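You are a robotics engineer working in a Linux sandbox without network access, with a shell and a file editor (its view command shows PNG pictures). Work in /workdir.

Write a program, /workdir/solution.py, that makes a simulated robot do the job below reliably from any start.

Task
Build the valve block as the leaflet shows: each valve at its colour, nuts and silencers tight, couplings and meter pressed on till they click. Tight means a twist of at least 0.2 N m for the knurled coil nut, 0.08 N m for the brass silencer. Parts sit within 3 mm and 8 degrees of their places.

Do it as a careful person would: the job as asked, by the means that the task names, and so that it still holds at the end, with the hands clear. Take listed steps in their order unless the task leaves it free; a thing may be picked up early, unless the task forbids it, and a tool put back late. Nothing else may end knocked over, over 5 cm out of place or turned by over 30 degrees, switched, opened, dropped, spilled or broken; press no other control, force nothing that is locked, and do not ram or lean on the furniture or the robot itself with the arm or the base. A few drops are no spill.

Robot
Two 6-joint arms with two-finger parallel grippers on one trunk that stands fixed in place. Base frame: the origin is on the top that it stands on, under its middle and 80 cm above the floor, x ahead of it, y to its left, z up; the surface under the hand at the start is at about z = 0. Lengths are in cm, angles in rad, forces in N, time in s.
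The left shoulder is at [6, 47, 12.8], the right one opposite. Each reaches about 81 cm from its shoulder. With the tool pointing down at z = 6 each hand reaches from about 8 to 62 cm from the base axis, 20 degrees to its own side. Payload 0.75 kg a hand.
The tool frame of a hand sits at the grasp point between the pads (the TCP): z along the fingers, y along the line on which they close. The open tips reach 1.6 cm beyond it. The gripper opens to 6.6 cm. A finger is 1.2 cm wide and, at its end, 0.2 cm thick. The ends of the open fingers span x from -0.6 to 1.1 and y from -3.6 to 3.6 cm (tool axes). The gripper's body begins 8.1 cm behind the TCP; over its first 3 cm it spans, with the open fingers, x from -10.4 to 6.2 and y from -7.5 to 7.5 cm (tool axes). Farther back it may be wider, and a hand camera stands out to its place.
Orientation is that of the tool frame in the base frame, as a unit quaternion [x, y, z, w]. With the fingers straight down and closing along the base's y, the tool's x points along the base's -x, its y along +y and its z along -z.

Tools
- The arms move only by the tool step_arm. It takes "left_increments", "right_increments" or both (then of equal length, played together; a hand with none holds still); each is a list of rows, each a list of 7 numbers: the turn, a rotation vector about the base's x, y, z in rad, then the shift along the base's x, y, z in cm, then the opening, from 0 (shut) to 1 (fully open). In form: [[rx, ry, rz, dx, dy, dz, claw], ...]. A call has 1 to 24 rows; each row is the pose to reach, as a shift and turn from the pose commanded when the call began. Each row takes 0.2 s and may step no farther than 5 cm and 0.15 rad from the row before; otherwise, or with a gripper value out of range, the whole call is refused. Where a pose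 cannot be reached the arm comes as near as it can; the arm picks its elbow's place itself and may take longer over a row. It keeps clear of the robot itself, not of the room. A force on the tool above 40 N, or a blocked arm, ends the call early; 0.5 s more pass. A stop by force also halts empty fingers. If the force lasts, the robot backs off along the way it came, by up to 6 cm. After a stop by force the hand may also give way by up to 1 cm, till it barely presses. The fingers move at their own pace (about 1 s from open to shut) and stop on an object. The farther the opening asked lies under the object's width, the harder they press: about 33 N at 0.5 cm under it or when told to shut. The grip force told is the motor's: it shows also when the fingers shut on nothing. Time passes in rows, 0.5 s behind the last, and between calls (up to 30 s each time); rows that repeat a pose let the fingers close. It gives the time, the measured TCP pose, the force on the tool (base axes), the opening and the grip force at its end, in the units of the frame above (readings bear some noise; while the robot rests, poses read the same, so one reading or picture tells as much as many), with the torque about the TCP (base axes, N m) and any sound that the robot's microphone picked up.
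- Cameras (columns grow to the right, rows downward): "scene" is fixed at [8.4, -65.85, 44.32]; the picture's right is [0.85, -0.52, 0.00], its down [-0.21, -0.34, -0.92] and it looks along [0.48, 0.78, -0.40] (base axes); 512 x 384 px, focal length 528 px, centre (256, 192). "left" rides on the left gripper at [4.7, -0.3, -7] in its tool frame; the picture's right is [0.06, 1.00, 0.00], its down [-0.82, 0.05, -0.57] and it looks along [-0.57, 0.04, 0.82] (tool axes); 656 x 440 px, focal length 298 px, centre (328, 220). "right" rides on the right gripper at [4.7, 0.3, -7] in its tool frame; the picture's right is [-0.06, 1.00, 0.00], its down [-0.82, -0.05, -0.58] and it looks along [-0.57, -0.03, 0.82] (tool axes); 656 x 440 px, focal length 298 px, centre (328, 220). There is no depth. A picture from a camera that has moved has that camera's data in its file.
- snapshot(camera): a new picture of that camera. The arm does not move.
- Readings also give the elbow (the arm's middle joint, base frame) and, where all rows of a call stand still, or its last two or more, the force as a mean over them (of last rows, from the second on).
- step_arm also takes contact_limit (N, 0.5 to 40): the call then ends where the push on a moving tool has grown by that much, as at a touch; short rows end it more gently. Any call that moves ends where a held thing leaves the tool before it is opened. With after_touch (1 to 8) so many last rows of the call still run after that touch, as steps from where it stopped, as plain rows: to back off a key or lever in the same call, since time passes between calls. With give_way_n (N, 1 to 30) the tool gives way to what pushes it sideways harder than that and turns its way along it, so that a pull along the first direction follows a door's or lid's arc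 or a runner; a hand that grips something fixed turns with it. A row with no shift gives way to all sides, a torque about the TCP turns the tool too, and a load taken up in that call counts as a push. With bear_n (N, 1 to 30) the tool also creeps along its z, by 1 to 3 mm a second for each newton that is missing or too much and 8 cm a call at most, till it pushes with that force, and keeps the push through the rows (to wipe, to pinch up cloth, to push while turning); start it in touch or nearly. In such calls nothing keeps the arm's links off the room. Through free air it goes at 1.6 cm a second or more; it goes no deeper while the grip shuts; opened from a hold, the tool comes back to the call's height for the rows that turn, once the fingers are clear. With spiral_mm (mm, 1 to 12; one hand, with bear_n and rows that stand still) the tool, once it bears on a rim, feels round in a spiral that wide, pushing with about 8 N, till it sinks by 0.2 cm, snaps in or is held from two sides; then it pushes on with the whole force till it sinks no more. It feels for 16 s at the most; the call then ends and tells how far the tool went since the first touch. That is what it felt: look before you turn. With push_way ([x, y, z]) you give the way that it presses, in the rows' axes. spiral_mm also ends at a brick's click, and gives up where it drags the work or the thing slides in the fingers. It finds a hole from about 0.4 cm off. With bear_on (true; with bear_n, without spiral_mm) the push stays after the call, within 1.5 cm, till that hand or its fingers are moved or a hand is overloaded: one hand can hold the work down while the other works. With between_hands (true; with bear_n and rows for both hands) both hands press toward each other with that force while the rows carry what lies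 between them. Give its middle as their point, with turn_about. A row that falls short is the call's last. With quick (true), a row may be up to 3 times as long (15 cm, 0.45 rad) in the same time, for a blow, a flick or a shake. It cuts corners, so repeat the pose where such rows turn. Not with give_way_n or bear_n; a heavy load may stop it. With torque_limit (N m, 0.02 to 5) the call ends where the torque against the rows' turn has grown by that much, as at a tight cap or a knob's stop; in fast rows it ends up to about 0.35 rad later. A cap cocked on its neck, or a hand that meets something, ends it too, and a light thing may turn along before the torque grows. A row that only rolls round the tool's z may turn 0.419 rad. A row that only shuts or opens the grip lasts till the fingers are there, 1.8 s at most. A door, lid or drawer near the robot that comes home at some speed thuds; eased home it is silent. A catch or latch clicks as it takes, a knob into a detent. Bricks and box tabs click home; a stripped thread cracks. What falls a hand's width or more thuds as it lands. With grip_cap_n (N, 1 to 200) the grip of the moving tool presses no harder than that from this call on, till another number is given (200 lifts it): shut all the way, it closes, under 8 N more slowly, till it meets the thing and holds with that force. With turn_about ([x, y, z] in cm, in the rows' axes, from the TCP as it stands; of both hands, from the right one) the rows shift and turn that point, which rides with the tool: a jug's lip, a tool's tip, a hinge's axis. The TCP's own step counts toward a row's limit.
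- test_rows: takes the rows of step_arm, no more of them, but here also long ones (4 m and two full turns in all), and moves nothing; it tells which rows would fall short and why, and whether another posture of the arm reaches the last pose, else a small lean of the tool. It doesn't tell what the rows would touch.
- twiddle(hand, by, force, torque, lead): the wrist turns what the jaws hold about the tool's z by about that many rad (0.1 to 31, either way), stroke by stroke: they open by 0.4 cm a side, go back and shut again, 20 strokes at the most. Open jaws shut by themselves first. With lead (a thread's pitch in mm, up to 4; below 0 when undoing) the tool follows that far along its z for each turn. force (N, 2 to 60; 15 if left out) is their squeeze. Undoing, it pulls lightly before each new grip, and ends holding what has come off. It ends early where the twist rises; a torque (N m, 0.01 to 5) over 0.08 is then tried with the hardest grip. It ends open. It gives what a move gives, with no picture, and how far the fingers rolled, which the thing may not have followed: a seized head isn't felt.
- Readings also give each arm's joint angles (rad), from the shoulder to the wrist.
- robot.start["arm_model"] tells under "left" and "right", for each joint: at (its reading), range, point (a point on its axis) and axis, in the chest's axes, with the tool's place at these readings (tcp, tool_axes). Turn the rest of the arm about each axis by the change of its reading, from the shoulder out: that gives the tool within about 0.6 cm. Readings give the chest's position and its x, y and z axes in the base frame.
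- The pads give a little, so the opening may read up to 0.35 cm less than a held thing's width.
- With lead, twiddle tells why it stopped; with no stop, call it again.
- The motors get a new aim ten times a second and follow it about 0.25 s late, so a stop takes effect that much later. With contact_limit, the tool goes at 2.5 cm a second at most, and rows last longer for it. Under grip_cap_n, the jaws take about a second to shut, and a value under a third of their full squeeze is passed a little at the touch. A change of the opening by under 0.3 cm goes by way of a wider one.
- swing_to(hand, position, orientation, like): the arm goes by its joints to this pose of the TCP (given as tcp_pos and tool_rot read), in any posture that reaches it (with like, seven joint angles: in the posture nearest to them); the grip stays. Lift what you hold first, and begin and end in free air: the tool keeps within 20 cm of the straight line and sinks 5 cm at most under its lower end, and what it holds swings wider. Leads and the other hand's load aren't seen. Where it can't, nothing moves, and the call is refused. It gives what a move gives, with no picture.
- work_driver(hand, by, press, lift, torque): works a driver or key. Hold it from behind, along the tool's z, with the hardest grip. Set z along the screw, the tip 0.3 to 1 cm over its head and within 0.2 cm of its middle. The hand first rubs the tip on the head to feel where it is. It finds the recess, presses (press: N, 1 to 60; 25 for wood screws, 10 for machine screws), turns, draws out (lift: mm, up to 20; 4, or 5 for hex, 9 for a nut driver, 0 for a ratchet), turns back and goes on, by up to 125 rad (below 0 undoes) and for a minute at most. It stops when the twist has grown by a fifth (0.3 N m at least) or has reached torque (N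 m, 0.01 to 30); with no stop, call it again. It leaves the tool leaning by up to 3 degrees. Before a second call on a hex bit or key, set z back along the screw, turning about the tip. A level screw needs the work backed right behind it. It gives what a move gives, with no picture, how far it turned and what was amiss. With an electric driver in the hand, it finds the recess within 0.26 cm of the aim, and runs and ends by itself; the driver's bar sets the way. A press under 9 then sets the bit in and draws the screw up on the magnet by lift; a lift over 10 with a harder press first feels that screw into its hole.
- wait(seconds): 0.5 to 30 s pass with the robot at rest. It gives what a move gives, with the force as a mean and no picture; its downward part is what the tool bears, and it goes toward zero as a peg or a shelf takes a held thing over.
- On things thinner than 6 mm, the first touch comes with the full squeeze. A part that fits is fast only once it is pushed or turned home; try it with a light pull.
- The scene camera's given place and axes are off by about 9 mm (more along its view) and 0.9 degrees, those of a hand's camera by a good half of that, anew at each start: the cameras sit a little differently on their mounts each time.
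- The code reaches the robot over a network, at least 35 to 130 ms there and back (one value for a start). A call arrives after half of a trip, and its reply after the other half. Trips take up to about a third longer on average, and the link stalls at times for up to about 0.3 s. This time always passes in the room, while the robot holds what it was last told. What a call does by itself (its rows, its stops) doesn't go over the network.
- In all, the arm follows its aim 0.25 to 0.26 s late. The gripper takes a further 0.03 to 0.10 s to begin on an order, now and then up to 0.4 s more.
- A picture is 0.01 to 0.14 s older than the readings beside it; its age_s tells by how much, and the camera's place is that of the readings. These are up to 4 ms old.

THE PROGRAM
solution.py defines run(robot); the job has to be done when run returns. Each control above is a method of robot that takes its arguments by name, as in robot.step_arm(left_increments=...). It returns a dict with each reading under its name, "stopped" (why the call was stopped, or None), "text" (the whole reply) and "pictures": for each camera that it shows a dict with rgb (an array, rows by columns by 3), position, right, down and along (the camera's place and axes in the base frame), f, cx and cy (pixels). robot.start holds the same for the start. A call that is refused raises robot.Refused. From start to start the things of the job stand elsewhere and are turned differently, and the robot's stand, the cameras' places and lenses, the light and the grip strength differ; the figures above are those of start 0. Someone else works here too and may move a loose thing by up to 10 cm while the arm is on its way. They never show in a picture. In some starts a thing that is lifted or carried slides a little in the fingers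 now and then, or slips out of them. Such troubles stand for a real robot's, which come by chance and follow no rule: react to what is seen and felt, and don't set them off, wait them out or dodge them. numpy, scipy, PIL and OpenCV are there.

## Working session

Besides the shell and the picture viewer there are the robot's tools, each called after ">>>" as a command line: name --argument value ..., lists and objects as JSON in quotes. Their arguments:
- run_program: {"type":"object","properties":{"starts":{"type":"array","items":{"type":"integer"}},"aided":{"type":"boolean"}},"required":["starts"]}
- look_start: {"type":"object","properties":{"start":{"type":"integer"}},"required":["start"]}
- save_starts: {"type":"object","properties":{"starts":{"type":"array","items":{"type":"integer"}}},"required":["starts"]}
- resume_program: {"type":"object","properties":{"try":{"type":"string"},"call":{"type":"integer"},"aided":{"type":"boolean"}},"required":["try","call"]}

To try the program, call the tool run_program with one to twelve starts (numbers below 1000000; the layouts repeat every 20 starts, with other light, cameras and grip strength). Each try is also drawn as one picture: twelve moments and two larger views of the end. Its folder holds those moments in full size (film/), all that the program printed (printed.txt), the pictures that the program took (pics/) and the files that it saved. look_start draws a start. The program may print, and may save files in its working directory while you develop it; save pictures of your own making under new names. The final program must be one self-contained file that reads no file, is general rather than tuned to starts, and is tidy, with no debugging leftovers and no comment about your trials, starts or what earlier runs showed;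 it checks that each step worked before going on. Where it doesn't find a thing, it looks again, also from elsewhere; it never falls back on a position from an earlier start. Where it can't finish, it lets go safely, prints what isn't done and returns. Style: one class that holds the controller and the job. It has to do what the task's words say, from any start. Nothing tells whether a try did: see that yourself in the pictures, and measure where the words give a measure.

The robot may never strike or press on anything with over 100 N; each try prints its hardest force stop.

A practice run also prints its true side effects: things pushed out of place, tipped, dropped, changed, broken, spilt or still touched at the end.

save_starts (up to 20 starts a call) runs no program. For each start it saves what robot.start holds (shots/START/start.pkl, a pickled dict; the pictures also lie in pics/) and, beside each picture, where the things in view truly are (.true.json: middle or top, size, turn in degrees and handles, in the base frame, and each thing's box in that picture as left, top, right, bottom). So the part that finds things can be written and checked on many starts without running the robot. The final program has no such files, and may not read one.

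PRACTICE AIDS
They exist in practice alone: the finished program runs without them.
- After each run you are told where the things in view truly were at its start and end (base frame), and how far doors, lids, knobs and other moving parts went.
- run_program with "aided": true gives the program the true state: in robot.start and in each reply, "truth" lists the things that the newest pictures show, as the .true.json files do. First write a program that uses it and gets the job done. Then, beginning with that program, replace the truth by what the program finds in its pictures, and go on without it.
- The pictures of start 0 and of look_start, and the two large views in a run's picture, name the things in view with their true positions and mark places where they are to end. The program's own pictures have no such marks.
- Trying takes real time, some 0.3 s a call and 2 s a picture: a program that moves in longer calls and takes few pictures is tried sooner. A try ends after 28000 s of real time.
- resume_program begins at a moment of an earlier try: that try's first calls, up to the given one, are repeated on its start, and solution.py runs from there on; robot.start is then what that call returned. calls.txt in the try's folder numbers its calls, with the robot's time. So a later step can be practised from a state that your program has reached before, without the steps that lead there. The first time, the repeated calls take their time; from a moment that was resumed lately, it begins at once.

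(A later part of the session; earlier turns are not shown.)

>>> run_program --starts '[200,201,202,203,210,211,204,205,216,206,213,212]' --aided true

```text
start 200: the program ran to its end; ended at 324 s after 212 calls; force stops 0; side effects: none; picture: runs/017_start200/film.png
truly, at the start (base frame, cm): valve gasket middle [47.1, 31.0, 3.3], turned -90.0 degrees; blue valve middle [33.6, 24.0, 3.6], turned -90.0 degrees; solenoid coil middle [25.2, 15.6, 3.6], turned -3.0 degrees; valve gasket middle [47.1, 24.5, 3.3], turned -90.0 degrees; yellow valve middle [46.2, 37.9, 2.7], turned 2.0 degrees; solenoid coil middle [55.5, 23.5, 2.7], turned 85.0 degrees; valve gasket middle [47.1, 18.0, 3.3], turned -90.0 degrees; red valve middle [31.2, 30.1, 3.6], turned -118.0 degrees; solenoid coil middle [56.4, 3.7, 2.7], turned 174.0 degrees; knurled coil nut middle [55.1, -3.0, 2.1], turned 32.0 degrees; outlet coupling middle [42.3, -1.2, 3.6], turned 26.0 degrees; knurled coil nut middle [52.2, -16.5, 2.1], turned -11.0 degrees; outlet coupling middle [43.3, -13.8, 3.6], turned -4.0 degrees; knurled coil nut middle [52.6, -21.2, 2.1], turned -89.0 degrees; outlet coupling middle [40.0, -22.1, 3.6], turned -90.0 degrees; brass silencer middle [33.5, -17.8, 3.8], turned 98.0 degrees
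truly, at the end (base frame, cm): valve gasket middle [34.9, 11.2, 4.8], turned -92.0 degrees; blue valve middle [34.8, 11.2, 6.4], turned -90.0 degrees; solenoid coil middle [34.8, 11.2, 9.0], turned -1.0 degrees; valve gasket middle [47.2, 24.5, 3.3], turned -90.0 degrees; yellow valve middle [46.3, 38.0, 2.7], turned 2.0 degrees; solenoid coil middle [55.5, 23.5, 2.7], turned 85.0 degrees; valve gasket middle [47.1, 18.0, 3.3], turned -90.0 degrees; red valve middle [31.3, 30.1, 3.6], turned -118.0 degrees; solenoid coil middle [56.4, 3.7, 2.7], turned 174.0 degrees; knurled coil nut middle [34.8, 11.2, 11.0], turned 21.0 degrees; outlet coupling middle [42.4, -1.1, 3.6], turned 26.0 degrees; knurled coil nut middle [52.2, -16.5, 2.1], turned -11.0 degrees; outlet coupling middle [43.4, -13.7, 3.6], turned -4.0 degrees; knurled coil nut middle [52.6, -21.2, 2.1], turned -89.0 degrees; outlet coupling middle [40.0, -22.0, 3.6], turned -90.0 degrees; brass silencer middle [33.6, -17.7, 3.8], turned 98.0 degrees
102 coil: it isn't between the fingers
212 The valve block is built.
gas45 blu24 coi35 nut157 cpu 32 MB 198

start 201: the program ran to its end; ended at 381 s after 272 calls; force stops 0; side effects: none; picture: runs/017_start201/film.png
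truly, at the start (base frame, cm): valve gasket middle [47.1, 26.0, 3.3], turned -90.0 degrees; blue valve middle [30.2, 20.0, 3.6], turned -13.0 degrees; solenoid coil middle [46.3, 31.9, 2.7], turned 71.0 degrees; valve gasket middle [47.1, 19.5, 3.3], turned -90.0 degrees; yellow valve middle [39.2, 29.0, 3.6], turned 69.0 degrees; solenoid coil middle [44.8, -12.6, 3.6], turned -20.0 degrees; valve gasket middle [47.1, 13.0, 3.3], turned -90.0 degrees; red valve middle [30.8, 26.8, 3.6], turned -73.0 degrees; solenoid coil middle [55.5, -2.3, 2.7], turned -121.0 degrees; knurled coil nut middle [52.4, -14.4, 2.1], turned 1.0 degrees; outlet coupling middle [37.0, -16.4, 3.6], turned 144.0 degrees; knurled coil nut middle [46.5, -20.5, 3.0], turned -90.0 degrees; outlet coupling middle [40.0, -22.3, 3.6], turned -90.0 degrees; knurled coil nut middle [53.1, -25.9, 2.1], turned 65.0 degrees; outlet coupling middle [42.7, -26.8, 3.6], turned -113.0 degrees; brass silencer middle [34.7, -20.7, 3.8], turned -59.0 degrees
truly, at the end (base frame, cm): valve gasket middle [47.2, 26.2, 3.3], turned -90.0 degrees; blue valve middle [30.3, 20.3, 3.6], turned -14.0 degrees; solenoid coil middle [46.4, 32.0, 2.7], turned 71.0 degrees; valve gasket middle [47.1, 19.7, 3.3], turned -90.0 degrees; yellow valve middle [34.8, -0.7, 6.4], turned -93.0 degrees; solenoid coil middle [34.7, -0.7, 9.0], turned 31.0 degrees; valve gasket middle [34.8, -0.7, 4.8], turned -93.0 degrees; red valve middle [30.9, 27.0, 3.6], turned -73.0 degrees; solenoid coil middle [55.5, -2.2, 2.7], turned -121.0 degrees; knurled coil nut middle [52.4, -14.3, 2.1], turned 1.0 degrees; knurled coil nut middle [34.8, -0.7, 11.0], turned -127.0 degrees; knurled coil nut middle [53.1, -25.8, 2.1], turned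 65.0 degrees; outlet coupling middle [42.7, -26.6, 3.6], turned -114.0 degrees; brass silencer middle [34.7, -20.5, 3.8], turned -60.0 degrees; brass silencer middle [27.3, -23.6, 3.8], turned -100.0 degrees; pressure meter middle [37.4, 19.7, 3.9], turned -46.0 degrees
226 nut: it isn't between the fingers
272 The valve block is built.
gas68 yel39 coi33 nut178 cpu 25 MB 199

start 202: the program ran to its end; ended at 448 s after 319 calls; force stops 0; side effects: none; picture: runs/017_start202/film.png
truly, at the start (base frame, cm): valve gasket middle [47.1, 21.0, 3.3], turned -90.0 degrees; blue valve middle [30.8, 15.3, 3.6], turned 176.0 degrees; solenoid coil middle [25.4, 4.8, 3.6], turned 180.0 degrees; valve gasket middle [47.1, 14.5, 3.3], turned -90.0 degrees; yellow valve middle [37.0, 25.9, 3.4], turned -161.0 degrees; solenoid coil middle [28.2, -29.2, 3.6], turned 53.0 degrees; valve gasket middle [47.1, 8.0, 3.3], turned -90.0 degrees; red valve middle [25.9, 17.2, 3.6], turned 178.0 degrees; solenoid coil middle [53.1, -14.7, 2.8], turned 92.0 degrees; knurled coil nut middle [44.3, -14.7, 3.0], turned -115.0 degrees; outlet coupling middle [40.0, -22.5, 3.6], turned -90.0 degrees; knurled coil nut middle [42.7, -26.4, 3.0], turned -35.0 degrees; outlet coupling middle [36.4, -24.4, 3.6], turned -160.0 degrees; knurled coil nut middle [44.5, -31.7, 3.0], turned -176.0 degrees; outlet coupling middle [35.7, -33.2, 3.6], turned -59.0 degrees; brass silencer middle [26.8, -24.0, 3.8], turned 127.0 degrees
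truly, at the end (base frame, cm): valve gasket middle [47.1, 21.1, 3.3], turned -90.0 degrees; blue valve middle [30.8, 15.5, 3.6], turned 176.0 degrees; solenoid coil middle [25.4, 4.9, 3.6], turned 180.0 degrees; valve gasket middle [47.1, 14.6, 3.3], turned -90.0 degrees; yellow valve middle [34.7, -5.8, 6.4], turned -92.0 degrees; solenoid coil middle [34.6, -5.8, 9.0], turned 39.0 degrees; valve gasket middle [34.7, -5.8, 4.8], turned -92.0 degrees; red valve middle [25.9, 17.4, 3.6], turned 178.0 degrees; solenoid coil middle [48.2, -20.6, 3.8], turned 105.0 degrees; knurled coil nut middle [44.3, -14.6, 3.0], turned -115.0 degrees; outlet coupling middle [40.0, -22.4, 3.6], turned -90.0 degrees; knurled coil nut middle [42.7, -26.3, 3.0], turned -35.0 degrees; outlet coupling middle [36.4, -24.3, 3.6], turned -160.0 degrees; knurled coil nut middle [34.6, -5.7, 11.0], turned 153.0 degrees; outlet coupling middle [35.7, -33.1, 3.6], turned -59.0 degrees; brass silencer middle [26.8, -23.9, 3.8], turned 127.0 degrees
249 nut: it isn't between the fingers
319 The valve block is built.
gas81 yel81 coi56 nut170 cpu 31 MB 199

start 203: the program ran to its end; ended at 434 s after 288 calls; force stops 0; side effects: none; picture: runs/017_start203/film.png
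truly, at the start (base frame, cm): valve gasket middle [47.1, 36.0, 3.3], turned -90.0 degrees; blue valve middle [33.6, 29.0, 3.6], turned -90.0 degrees; solenoid coil middle [53.5, -3.8, 2.7], turned 1.0 degrees; valve gasket middle [47.1, 29.5, 3.3], turned -90.0 degrees; yellow valve middle [41.5, 44.5, 2.7], turned -162.0 degrees; solenoid coil middle [53.3, 7.0, 2.7], turned -33.0 degrees; valve gasket middle [47.1, 23.0, 3.3], turned -90.0 degrees; red valve middle [34.0, 37.2, 3.6], turned -44.0 degrees; solenoid coil middle [53.2, 22.1, 2.7], turned -99.0 degrees; knurled coil nut middle [44.3, -2.8, 3.0], turned 16.0 degrees; outlet coupling middle [38.4, -7.2, 3.6], turned -63.0 degrees; knurled coil nut middle [43.8, -8.1, 3.0], turned -119.0 degrees; outlet coupling middle [39.1, -12.9, 3.6], turned -5.0 degrees; knurled coil nut middle [51.2, -15.3, 2.6], turned 117.0 degrees; outlet coupling middle [36.0, -16.6, 3.6], turned 44.0 degrees; brass silencer middle [29.2, -10.6, 3.8], turned 9.0 degrees
truly, at the end (base frame, cm): valve gasket middle [34.1, 4.2, 4.8], turned -92.0 degrees; blue valve middle [33.7, 28.9, 3.6], turned -90.0 degrees; solenoid coil middle [53.6, -3.9, 2.7], turned 1.0 degrees; valve gasket middle [47.2, 29.4, 3.3], turned -90.0 degrees; yellow valve middle [41.6, 44.5, 2.7], turned -162.0 degrees; solenoid coil middle [53.4, 6.9, 2.7], turned -33.0 degrees; valve gasket middle [47.2, 22.9, 3.3], turned -90.0 degrees; red valve middle [34.0, 4.2, 6.4], turned -92.0 degrees; solenoid coil middle [34.0, 4.3, 9.0], turned -87.0 degrees; knurled coil nut middle [44.4, -2.9, 3.0], turned 16.0 degrees; outlet coupling middle [38.5, -7.3, 3.6], turned -63.0 degrees; knurled coil nut middle [43.9, -8.2, 3.0], turned -119.0 degrees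; outlet coupling middle [39.3, -13.0, 3.6], turned -5.0 degrees; knurled coil nut middle [34.0, 4.2, 11.0], turned 144.0 degrees; outlet coupling middle [36.2, -16.7, 3.6], turned 44.0 degrees; brass silencer middle [29.3, -10.7, 3.8], turned 9.0 degrees
119 coil: it is no longer where it was seen
235 nut: it isn't between the fingers
288 The valve block is built.
gas74 red29 coi59 nut209 cpu 44 MB 200

start 210: the program ran to its end; ended at 431 s after 294 calls; force stops 0; side effects: none; picture: runs/017_start210/film.png
truly, at the start (base frame, cm): valve gasket middle [47.0, 16.0, 3.3], turned -90.0 degrees; blue valve middle [27.9, 8.6, 3.6], turned 160.0 degrees; solenoid coil middle [52.1, -2.5, 2.7], turned -149.0 degrees; valve gasket middle [47.0, 9.5, 3.3], turned -90.0 degrees; yellow valve middle [37.9, 22.8, 2.7], turned 28.0 degrees; solenoid coil middle [55.1, -28.1, 2.7], turned -93.0 degrees; valve gasket middle [47.0, 3.0, 3.3], turned -90.0 degrees; red valve middle [29.9, 17.2, 3.6], turned -146.0 degrees; solenoid coil middle [25.5, -0.4, 3.6], turned -107.0 degrees; knurled coil nut middle [52.4, -16.2, 2.7], turned -95.0 degrees; outlet coupling middle [41.8, -21.6, 3.6], turned 38.0 degrees; knurled coil nut middle [52.0, -23.7, 2.7], turned 94.0 degrees; outlet coupling middle [42.0, -32.5, 3.6], turned -14.0 degrees; knurled coil nut middle [54.1, -35.4, 2.1], turned 149.0 degrees; outlet coupling middle [40.0, -37.1, 3.6], turned -90.0 degrees; brass silencer middle [36.1, -30.7, 3.8], turned -30.0 degrees
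truly, at the end (base frame, cm): valve gasket middle [47.0, 15.9, 3.3], turned -90.0 degrees; blue valve middle [27.8, 8.4, 3.6], turned 160.0 degrees; solenoid coil middle [52.1, -2.5, 2.7], turned -149.0 degrees; valve gasket middle [47.0, 9.4, 3.3], turned -90.0 degrees; yellow valve middle [37.9, 22.8, 2.7], turned 28.0 degrees; solenoid coil middle [55.1, -28.1, 2.7], turned -93.0 degrees; valve gasket middle [34.4, -16.6, 4.8], turned -92.0 degrees; red valve middle [34.3, -16.6, 6.4], turned -92.0 degrees; solenoid coil middle [34.3, -16.5, 9.0], turned -119.0 degrees; knurled coil nut middle [52.4, -16.2, 2.7], turned -95.0 degrees; outlet coupling middle [41.7, -21.7, 3.6], turned 38.0 degrees; knurled coil nut middle [34.3, -16.5, 11.0], turned -128.0 degrees; outlet coupling middle [41.9, -32.6, 3.6], turned -14.0 degrees; knurled coil nut middle [54.1, -35.4, 2.1], turned 149.0 degrees; outlet coupling middle [39.9, -37.2, 3.6], turned -90.0 degrees; brass silencer middle [36.0, -30.8, 3.8], turned -30.0 degrees
72 gasket: it isn't between the fingers
228 nut: it isn't between the fingers
294 The valve block is built.
gas91 red58 coi27 nut196 cpu 34 MB 199

start 211: the program ran to its end; ended at 381 s after 243 calls; force stops 0; side effects: none; picture: runs/017_start211/film.png
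truly, at the start (base frame, cm): valve gasket middle [37.1, 21.0, 3.3], turned -90.0 degrees; blue valve middle [23.6, 14.0, 3.6], turned -90.0 degrees; solenoid coil middle [16.2, 13.1, 3.6], turned -125.0 degrees; valve gasket middle [37.1, 14.5, 3.3], turned -90.0 degrees; yellow valve middle [25.7, 23.4, 3.6], turned 175.0 degrees; solenoid coil middle [41.9, -5.3, 3.2], turned -67.0 degrees; valve gasket middle [37.1, 8.0, 3.3], turned -90.0 degrees; red valve middle [17.2, 18.3, 3.6], turned 98.0 degrees; solenoid coil middle [43.5, -13.4, 2.7], turned -62.0 degrees; knurled coil nut middle [44.0, -22.8, 2.1], turned -48.0 degrees; outlet coupling middle [26.0, -24.7, 3.6], turned -104.0 degrees; knurled coil nut middle [36.5, -25.5, 3.0], turned -90.0 degrees; outlet coupling middle [30.0, -27.3, 3.6], turned -90.0 degrees; knurled coil nut middle [38.5, -30.3, 3.0], turned 28.0 degrees; outlet coupling middle [27.4, -33.7, 3.6], turned -22.0 degrees; brass silencer middle [22.5, -24.5, 3.8], turned -90.0 degrees
truly, at the end (base frame, cm): valve gasket middle [37.2, 21.2, 3.3], turned -90.0 degrees; blue valve middle [23.7, 14.2, 3.6], turned -90.0 degrees; solenoid coil middle [16.3, 13.4, 3.6], turned -125.0 degrees; yellow valve middle [25.9, 23.7, 3.6], turned 175.0 degrees; solenoid coil middle [41.9, -5.1, 3.1], turned -69.0 degrees; valve gasket middle [37.2, 8.2, 3.3], turned -90.0 degrees; red valve middle [17.3, 18.6, 3.6], turned 97.0 degrees; solenoid coil middle [43.5, -13.3, 2.7], turned -62.0 degrees; knurled coil nut middle [44.0, -22.7, 2.1], turned -48.0 degrees; outlet coupling middle [20.1, -10.8, 6.1], turned -114.0 degrees; knurled coil nut middle [36.5, -25.3, 3.0], turned -90.0 degrees; outlet coupling middle [20.2, -4.8, 6.1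], turned -113.0 degrees; knurled coil nut middle [38.5, -30.1, 3.0], turned 28.0 degrees; outlet coupling middle [20.4, 1.2, 6.1], turned -23.0 degrees; brass silencer middle [25.6, -16.7, 6.0], turned -103.0 degrees; brass silencer middle [27.7, -24.3, 3.8], turned 18.0 degrees
224 silencer: it isn't between the fingers
243 The valve block is built.
cou71 cou31 cou32 met28 sil157 cpu 28 MB 199

start 204: the program ran to its end; ended at 553 s after 380 calls; force stops 0; side effects: none; picture: runs/017_start204/film.png
truly, at the start (base frame, cm): valve gasket middle [47.1, 16.0, 3.3], turned -90.0 degrees; blue valve middle [31.7, 9.5, 3.6], turned -123.0 degrees; solenoid coil middle [55.4, -19.6, 2.7], turned -60.0 degrees; valve gasket middle [47.1, 9.5, 3.3], turned -90.0 degrees; yellow valve middle [41.0, 20.8, 3.4], turned -9.0 degrees; solenoid coil middle [54.2, 11.9, 2.7], turned -140.0 degrees; valve gasket middle [47.1, 3.0, 3.3], turned -90.0 degrees; red valve middle [25.1, 14.8, 3.6], turned 117.0 degrees; solenoid coil middle [52.7, -31.0, 2.7], turned -177.0 degrees; knurled coil nut middle [48.3, -24.8, 3.0], turned -177.0 degrees; outlet coupling middle [41.1, -25.9, 3.6], turned 87.0 degrees; knurled coil nut middle [46.5, -30.5, 3.0], turned -90.0 degrees; outlet coupling middle [38.1, -30.8, 3.6], turned -148.0 degrees; knurled coil nut middle [48.1, -38.0, 3.0], turned -172.0 degrees; outlet coupling middle [40.0, -37.1, 3.6], turned -90.0 degrees; brass silencer middle [26.8, -33.6, 3.8], turned 126.0 degrees
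truly, at the end (base frame, cm): valve gasket middle [47.1, 15.9, 3.3], turned -90.0 degrees; blue valve middle [31.8, 9.4, 3.6], turned -123.0 degrees; solenoid coil middle [55.4, -19.7, 2.7], turned -60.0 degrees; valve gasket middle [47.1, 9.4, 3.3], turned -90.0 degrees; yellow valve middle [41.0, 20.9, 3.3], turned -9.0 degrees; solenoid coil middle [54.2, 11.8, 2.7], turned -140.0 degrees; valve gasket middle [47.1, 2.9, 3.3], turned -90.0 degrees; red valve middle [25.1, 14.7, 3.6], turned 117.0 degrees; solenoid coil middle [52.7, -31.1, 2.7], turned -177.0 degrees; knurled coil nut middle [48.3, -24.9, 3.0], turned -177.0 degrees; outlet coupling middle [41.1, -26.0, 3.6], turned 87.0 degrees; knurled coil nut middle [46.4, -30.6, 3.0], turned -90.0 degrees; outlet coupling middle [38.0, -30.9, 3.6], turned -148.0 degrees; knurled coil nut middle [48.0, -38.1, 3.0], turned -172.0 degrees; outlet coupling middle [39.9, -37.2, 3.6], turned -90.0 degrees; brass silencer middle [35.8, -21.9, 6.0], turned 112.0 degrees
150 silencer: it isn't between the fingers
186 silencer: it is no longer where it was seen
222 silencer: it is no longer where it was seen
258 silencer: it is no longer where it was seen
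328 silencer: it slipped out of the fingers
380 Not done: silencer, meter
sil493 cpu 61 MB 215

start 205: the program ran to its end; ended at 2 s after 1 calls; force stops 0; side effects: none; picture: runs/017_start205/film.png
truly, at the start (base frame, cm): valve gasket middle [42.1, 36.0, 3.3], turned -90.0 degrees; blue valve middle [24.3, 29.8, 3.6], turned 169.0 degrees; solenoid coil middle [50.0, 29.0, 2.7], turned 119.0 degrees; valve gasket middle [42.1, 29.5, 3.3], turned -90.0 degrees; yellow valve middle [39.1, 44.0, 2.7], turned -84.0 degrees; solenoid coil middle [49.0, -18.1, 2.7], turned 153.0 degrees; valve gasket middle [42.1, 23.0, 3.3], turned -90.0 degrees; red valve middle [32.9, 38.3, 3.6], turned 86.0 degrees; solenoid coil middle [50.9, 8.8, 2.7], turned -156.0 degrees; knurled coil nut middle [49.3, -3.2, 2.1], turned -77.0 degrees; outlet coupling middle [35.7, 2.0, 3.6], turned -54.0 degrees; knurled coil nut middle [44.7, -8.0, 3.0], turned -46.0 degrees; outlet coupling middle [36.9, -12.1, 3.6], turned 93.0 degrees; knurled coil nut middle [41.5, -16.5, 3.0], turned -90.0 degrees; outlet coupling middle [35.0, -17.1, 3.6], turned -90.0 degrees; brass silencer middle [25.4, -7.8, 3.8], turned -71.0 degrees
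truly, at the end (base frame, cm): valve gasket middle [42.1, 36.0, 3.3], turned -90.0 degrees; blue valve middle [24.3, 29.8, 3.6], turned 169.0 degrees; solenoid coil middle [50.0, 29.0, 2.7], turned 119.0 degrees; valve gasket middle [42.1, 29.5, 3.3], turned -90.0 degrees; yellow valve middle [39.1, 44.0, 2.7], turned -84.0 degrees; solenoid coil middle [49.0, -18.1, 2.7], turned 153.0 degrees; valve gasket middle [42.1, 23.0, 3.3], turned -90.0 degrees; red valve middle [32.9, 38.3, 3.6], turned 86.0 degrees; solenoid coil middle [50.9, 8.8, 2.7], turned -156.0 degrees; knurled coil nut middle [49.3, -3.2, 2.1], turned -77.0 degrees; outlet coupling middle [35.7, 2.0, 3.6], turned -54.0 degrees; knurled coil nut middle [44.7, -8.0, 3.0], turned -46.0 degrees; outlet coupling middle [36.9, -12.1, 3.6], turned 93.0 degrees; knurled coil nut middle [41.5, -16.5, 3.0], turned -90.0 degrees; outlet coupling middle [35.0, -17.1, 3.6], turned -90.0 degrees; brass silencer middle [25.4, -7.8, 3.8], turned -71.0 degrees
0 the hand can't take the pose
1 Not done: silencer, silencer, coupling, coupling
 cpu 1 MB 88

start 216: the program ran to its end; ended at 398 s after 266 calls; force stops 0; side effects: none; picture: runs/017_start216/film.png
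truly, at the start (base frame, cm): valve gasket middle [47.1, 26.0, 3.3], turned -90.0 degrees; blue valve middle [26.4, 22.3, 3.6], turned 98.0 degrees; solenoid coil middle [56.7, 12.5, 2.7], turned 102.0 degrees; valve gasket middle [47.1, 19.5, 3.3], turned -90.0 degrees; yellow valve middle [40.1, 25.5, 3.6], turned -90.0 degrees; solenoid coil middle [41.1, 11.3, 3.6], turned 16.0 degrees; valve gasket middle [47.1, 13.0, 3.3], turned -90.0 degrees; red valve middle [32.6, 25.5, 3.6], turned -90.0 degrees; solenoid coil middle [25.7, 10.9, 3.6], turned 76.0 degrees; knurled coil nut middle [48.6, -9.6, 3.0], turned -139.0 degrees; outlet coupling middle [42.4, -18.5, 3.6], turned -16.0 degrees; knurled coil nut middle [48.7, -14.4, 3.0], turned 0.0 degrees; outlet coupling middle [37.0, -20.8, 3.6], turned 58.0 degrees; knurled coil nut middle [44.4, -27.9, 3.0], turned -150.0 degrees; outlet coupling middle [40.0, -27.1, 3.6], turned -90.0 degrees; brass silencer middle [28.2, -17.6, 3.8], turned -24.0 degrees
truly, at the end (base frame, cm): valve gasket middle [47.1, 25.9, 3.3], turned -90.0 degrees; blue valve middle [26.4, 22.2, 3.6], turned 98.0 degrees; solenoid coil middle [56.7, 12.4, 2.7], turned 102.0 degrees; valve gasket middle [47.1, 19.4, 3.3], turned -90.0 degrees; yellow valve middle [40.1, 25.4, 3.6], turned -90.0 degrees; solenoid coil middle [41.1, 11.2, 3.6], turned 16.0 degrees; valve gasket middle [47.1, 12.9, 3.3], turned -90.0 degrees; red valve middle [32.6, 25.4, 3.6], turned -90.0 degrees; solenoid coil middle [25.7, 10.8, 3.6], turned 76.0 degrees; knurled coil nut middle [48.6, -9.7, 3.0], turned -139.0 degrees; outlet coupling middle [29.9, -0.2, 6.2], turned -24.0 degrees; knurled coil nut middle [48.7, -14.5, 3.0], turned 0.0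 degrees; outlet coupling middle [30.1, 5.8, 6.2], turned 66.0 degrees; knurled coil nut middle [44.4, -28.0, 3.0], turned -150.0 degrees; outlet coupling middle [29.7, -6.2, 6.2], turned -112.0 degrees; brass silencer middle [28.2, -17.7, 3.8], turned -24.0 degrees
227 silencer: it isn't between the fingers
266 The valve block is built.
cou89 cou32 cou29 met26 sil157 cpu 33 MB 199

start 206: the program ran to its end; ended at 351 s after 225 calls; force stops 0; side effects: none; picture: runs/017_start206/film.png
truly, at the start (base frame, cm): valve gasket middle [47.1, 16.0, 3.3], turned -90.0 degrees; blue valve middle [32.2, 9.7, 3.6], turned -49.0 degrees; solenoid coil middle [49.0, -24.7, 3.6], turned -103.0 degrees; valve gasket middle [47.1, 9.5, 3.3], turned -90.0 degrees; yellow valve middle [43.6, 21.6, 3.2], turned -27.0 degrees; solenoid coil middle [54.7, 8.3, 2.7], turned 80.0 degrees; valve gasket middle [47.1, 3.0, 3.3], turned -90.0 degrees; red valve middle [34.2, 19.3, 3.6], turned 88.0 degrees; solenoid coil middle [25.8, -38.8, 3.6], turned -150.0 degrees; knurled coil nut middle [54.8, -22.8, 2.1], turned 136.0 degrees; outlet coupling middle [42.8, -22.5, 3.6], turned 69.0 degrees; knurled coil nut middle [51.7, -33.0, 2.3], turned -5.0 degrees; outlet coupling middle [37.5, -28.0, 3.6], turned -60.0 degrees; knurled coil nut middle [52.2, -38.7, 2.1], turned -81.0 degrees; outlet coupling middle [40.0, -37.1, 3.6], turned -90.0 degrees; brass silencer middle [32.5, -29.5, 3.8], turned -90.0 degrees
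truly, at the end (base frame, cm): valve gasket middle [47.3, 16.2, 3.3], turned -90.0 degrees; blue valve middle [32.4, 9.9, 3.6], turned -49.0 degrees; solenoid coil middle [49.2, -24.5, 3.6], turned -103.0 degrees; valve gasket middle [47.3, 9.7, 3.3], turned -90.0 degrees; yellow valve middle [43.8, 21.8, 3.2], turned -26.0 degrees; solenoid coil middle [54.8, 8.4, 2.7], turned 80.0 degrees; valve gasket middle [47.2, 3.2, 3.3], turned -90.0 degrees; red valve middle [34.4, 19.5, 3.6], turned 88.0 degrees; solenoid coil middle [26.0, -38.6, 3.6], turned -150.0 degrees; knurled coil nut middle [54.9, -22.7, 2.1], turned 136.0 degrees; outlet coupling middle [43.0, -22.3, 3.6], turned 69.0 degrees; knurled coil nut middle [51.8, -32.9, 2.3], turned -6.0 degrees; outlet coupling middle [37.7, -27.8, 3.6], turned -60.0 degrees; knurled coil nut middle [52.3, -38.6, 2.1], turned -81.0 degrees; outlet coupling middle [30.5, -3.9, 6.2], turned -111.0 degrees; brass silencer middle [32.7, -29.3, 3.8], turned -90.0 degrees
225 The valve block is built.
met51 cou40 sil194 cpu 35 MB 198

start 213: the program ran to its end; ended at 393 s after 235 calls; force stops 1, the hardest at 44 N; side effects: none; picture: runs/017_start213/film.png
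truly, at the start (base frame, cm): valve gasket middle [42.1, 26.0, 3.3], turned -90.0 degrees; blue valve middle [27.4, 19.0, 3.6], turned 167.0 degrees; solenoid coil middle [49.2, 31.8, 2.7], turned -75.0 degrees; valve gasket middle [42.1, 19.5, 3.3], turned -90.0 degrees; yellow valve middle [32.8, 25.1, 3.6], turned -116.0 degrees; solenoid coil middle [39.1, 31.7, 3.1], turned 151.0 degrees; valve gasket middle [42.1, 13.0, 3.3], turned -90.0 degrees; red valve middle [20.4, 25.3, 3.6], turned 179.0 degrees; solenoid coil middle [49.6, -8.3, 2.7], turned -159.0 degrees; knurled coil nut middle [49.4, -15.1, 2.1], turned -176.0 degrees; outlet coupling middle [41.4, -13.7, 3.6], turned -163.0 degrees; knurled coil nut middle [49.1, -21.6, 2.1], turned -21.0 degrees; outlet coupling middle [34.6, -21.3, 3.6], turned 127.0 degrees; knurled coil nut middle [47.0, -26.4, 2.7], turned 94.0 degrees; outlet coupling middle [32.3, -25.3, 3.6], turned -173.0 degrees; brass silencer middle [25.7, -17.0, 3.8], turned 79.0 degrees
truly, at the end (base frame, cm): valve gasket middle [29.9, 6.4, 4.8], turned -90.0 degrees; blue valve middle [29.9, 6.4, 6.4], turned -89.0 degrees; solenoid coil middle [49.3, 31.8, 2.7], turned -75.0 degrees; valve gasket middle [42.2, 19.4, 3.3], turned -90.0 degrees; yellow valve middle [33.0, 25.0, 3.6], turned -116.0 degrees; solenoid coil middle [29.9, 6.4, 9.0], turned -119.0 degrees; valve gasket middle [42.2, 12.9, 3.3], turned -90.0 degrees; red valve middle [20.6, 25.3, 3.6], turned 179.0 degrees; solenoid coil middle [49.7, -8.3, 2.7], turned -159.0 degrees; knurled coil nut middle [49.5, -15.1, 2.1], turned -176.0 degrees; outlet coupling middle [41.5, -13.8, 3.6], turned -163.0 degrees; knurled coil nut middle [49.2, -21.6, 2.1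], turned -21.0 degrees; outlet coupling middle [34.7, -21.4, 3.6], turned 127.0 degrees; knurled coil nut middle [29.9, 6.4, 11.0], turned 117.0 degrees; outlet coupling middle [32.4, -25.4, 3.6], turned -173.0 degrees; brass silencer middle [25.8, -17.1, 3.8], turned 79.0 degrees
187 nut: it isn't between the fingers
235 The valve block is built.
gas48 blu34 coi63 nut183 cpu 40 MB 199

start 212: the program ran to its end; ended at 435 s after 356 calls; force stops 9, the hardest at 46 N; side effects: none; picture: runs/017_start212/film.png
truly, at the start (base frame, cm): valve gasket middle [37.0, 21.0, 3.3], turned -90.0 degrees; blue valve middle [16.3, 15.2, 3.6], turned 60.0 degrees; solenoid coil middle [45.2, 12.7, 2.7], turned -100.0 degrees; valve gasket middle [37.0, 14.5, 3.3], turned -90.0 degrees; yellow valve middle [29.5, 28.7, 2.7], turned 68.0 degrees; solenoid coil middle [47.0, -6.4, 2.7], turned -136.0 degrees; valve gasket middle [37.0, 8.0, 3.3], turned -90.0 degrees; red valve middle [22.6, 20.5, 3.6], turned -90.0 degrees; solenoid coil middle [15.7, -22.8, 3.6], turned 10.0 degrees; knurled coil nut middle [42.0, -20.9, 2.1], turned -132.0 degrees; outlet coupling middle [32.0, -15.6, 3.6], turned -139.0 degrees; knurled coil nut middle [36.5, -25.5, 3.0], turned -90.0 degrees; outlet coupling middle [30.0, -27.3, 3.6], turned -90.0 degrees; knurled coil nut middle [41.3, -33.0, 2.5], turned -57.0 degrees; outlet coupling middle [31.3, -33.0, 3.6], turned -31.0 degrees; brass silencer middle [26.9, -23.1, 3.8], turned 99.0 degrees
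truly, at the end (base frame, cm): valve gasket middle [37.6, 22.0, 3.3], turned -89.0 degrees; blue valve middle [16.9, 15.9, 3.6], turned 61.0 degrees; solenoid coil middle [25.9, -4.1, 9.0], turned -111.0 degrees; valve gasket middle [37.7, 15.5, 3.3], turned -89.0 degrees; yellow valve middle [25.9, -4.2, 6.4], turned -89.0 degrees; solenoid coil middle [47.3, -6.0, 2.7], turned -136.0 degrees; valve gasket middle [26.0, -4.1, 4.8], turned -89.0 degrees; red valve middle [23.1, 21.3, 3.6], turned -89.0 degrees; solenoid coil middle [16.9, -22.1, 3.6], turned 11.0 degrees; knurled coil nut middle [42.9, -20.4, 2.1], turned -134.0 degrees; outlet coupling middle [33.1, -14.6, 3.6], turned -138.0 degrees; knurled coil nut middle [37.7, -24.5, 3.0], turned -89.0 degrees; outlet coupling middle [31.2, -26.4, 3.6], turned -89.0 degrees; knurled coil nut middle [42.7, -32.6, 2.7], turned -89.0 degrees; outlet coupling middle [32.6, -32.1, 3.6], turned -30.0 degrees; brass silencer middle [28.1, -22.2, 3.8], turned 100.0 degrees
98 yellow valve: it slipped out of the fingers
226 nut: the fingers don't get round it
247 nut: the fingers don't get round it
270 nut: the fingers don't get round it
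290 nut: the fingers don't get round it
310 nut: the fingers don't get round it
330 nut: the fingers don't get round it
353 nut: the fingers don't get round it
356 The valve block is built.
gas71 yel108 coi52 nut146FAIL cpu 44 MB 198
```

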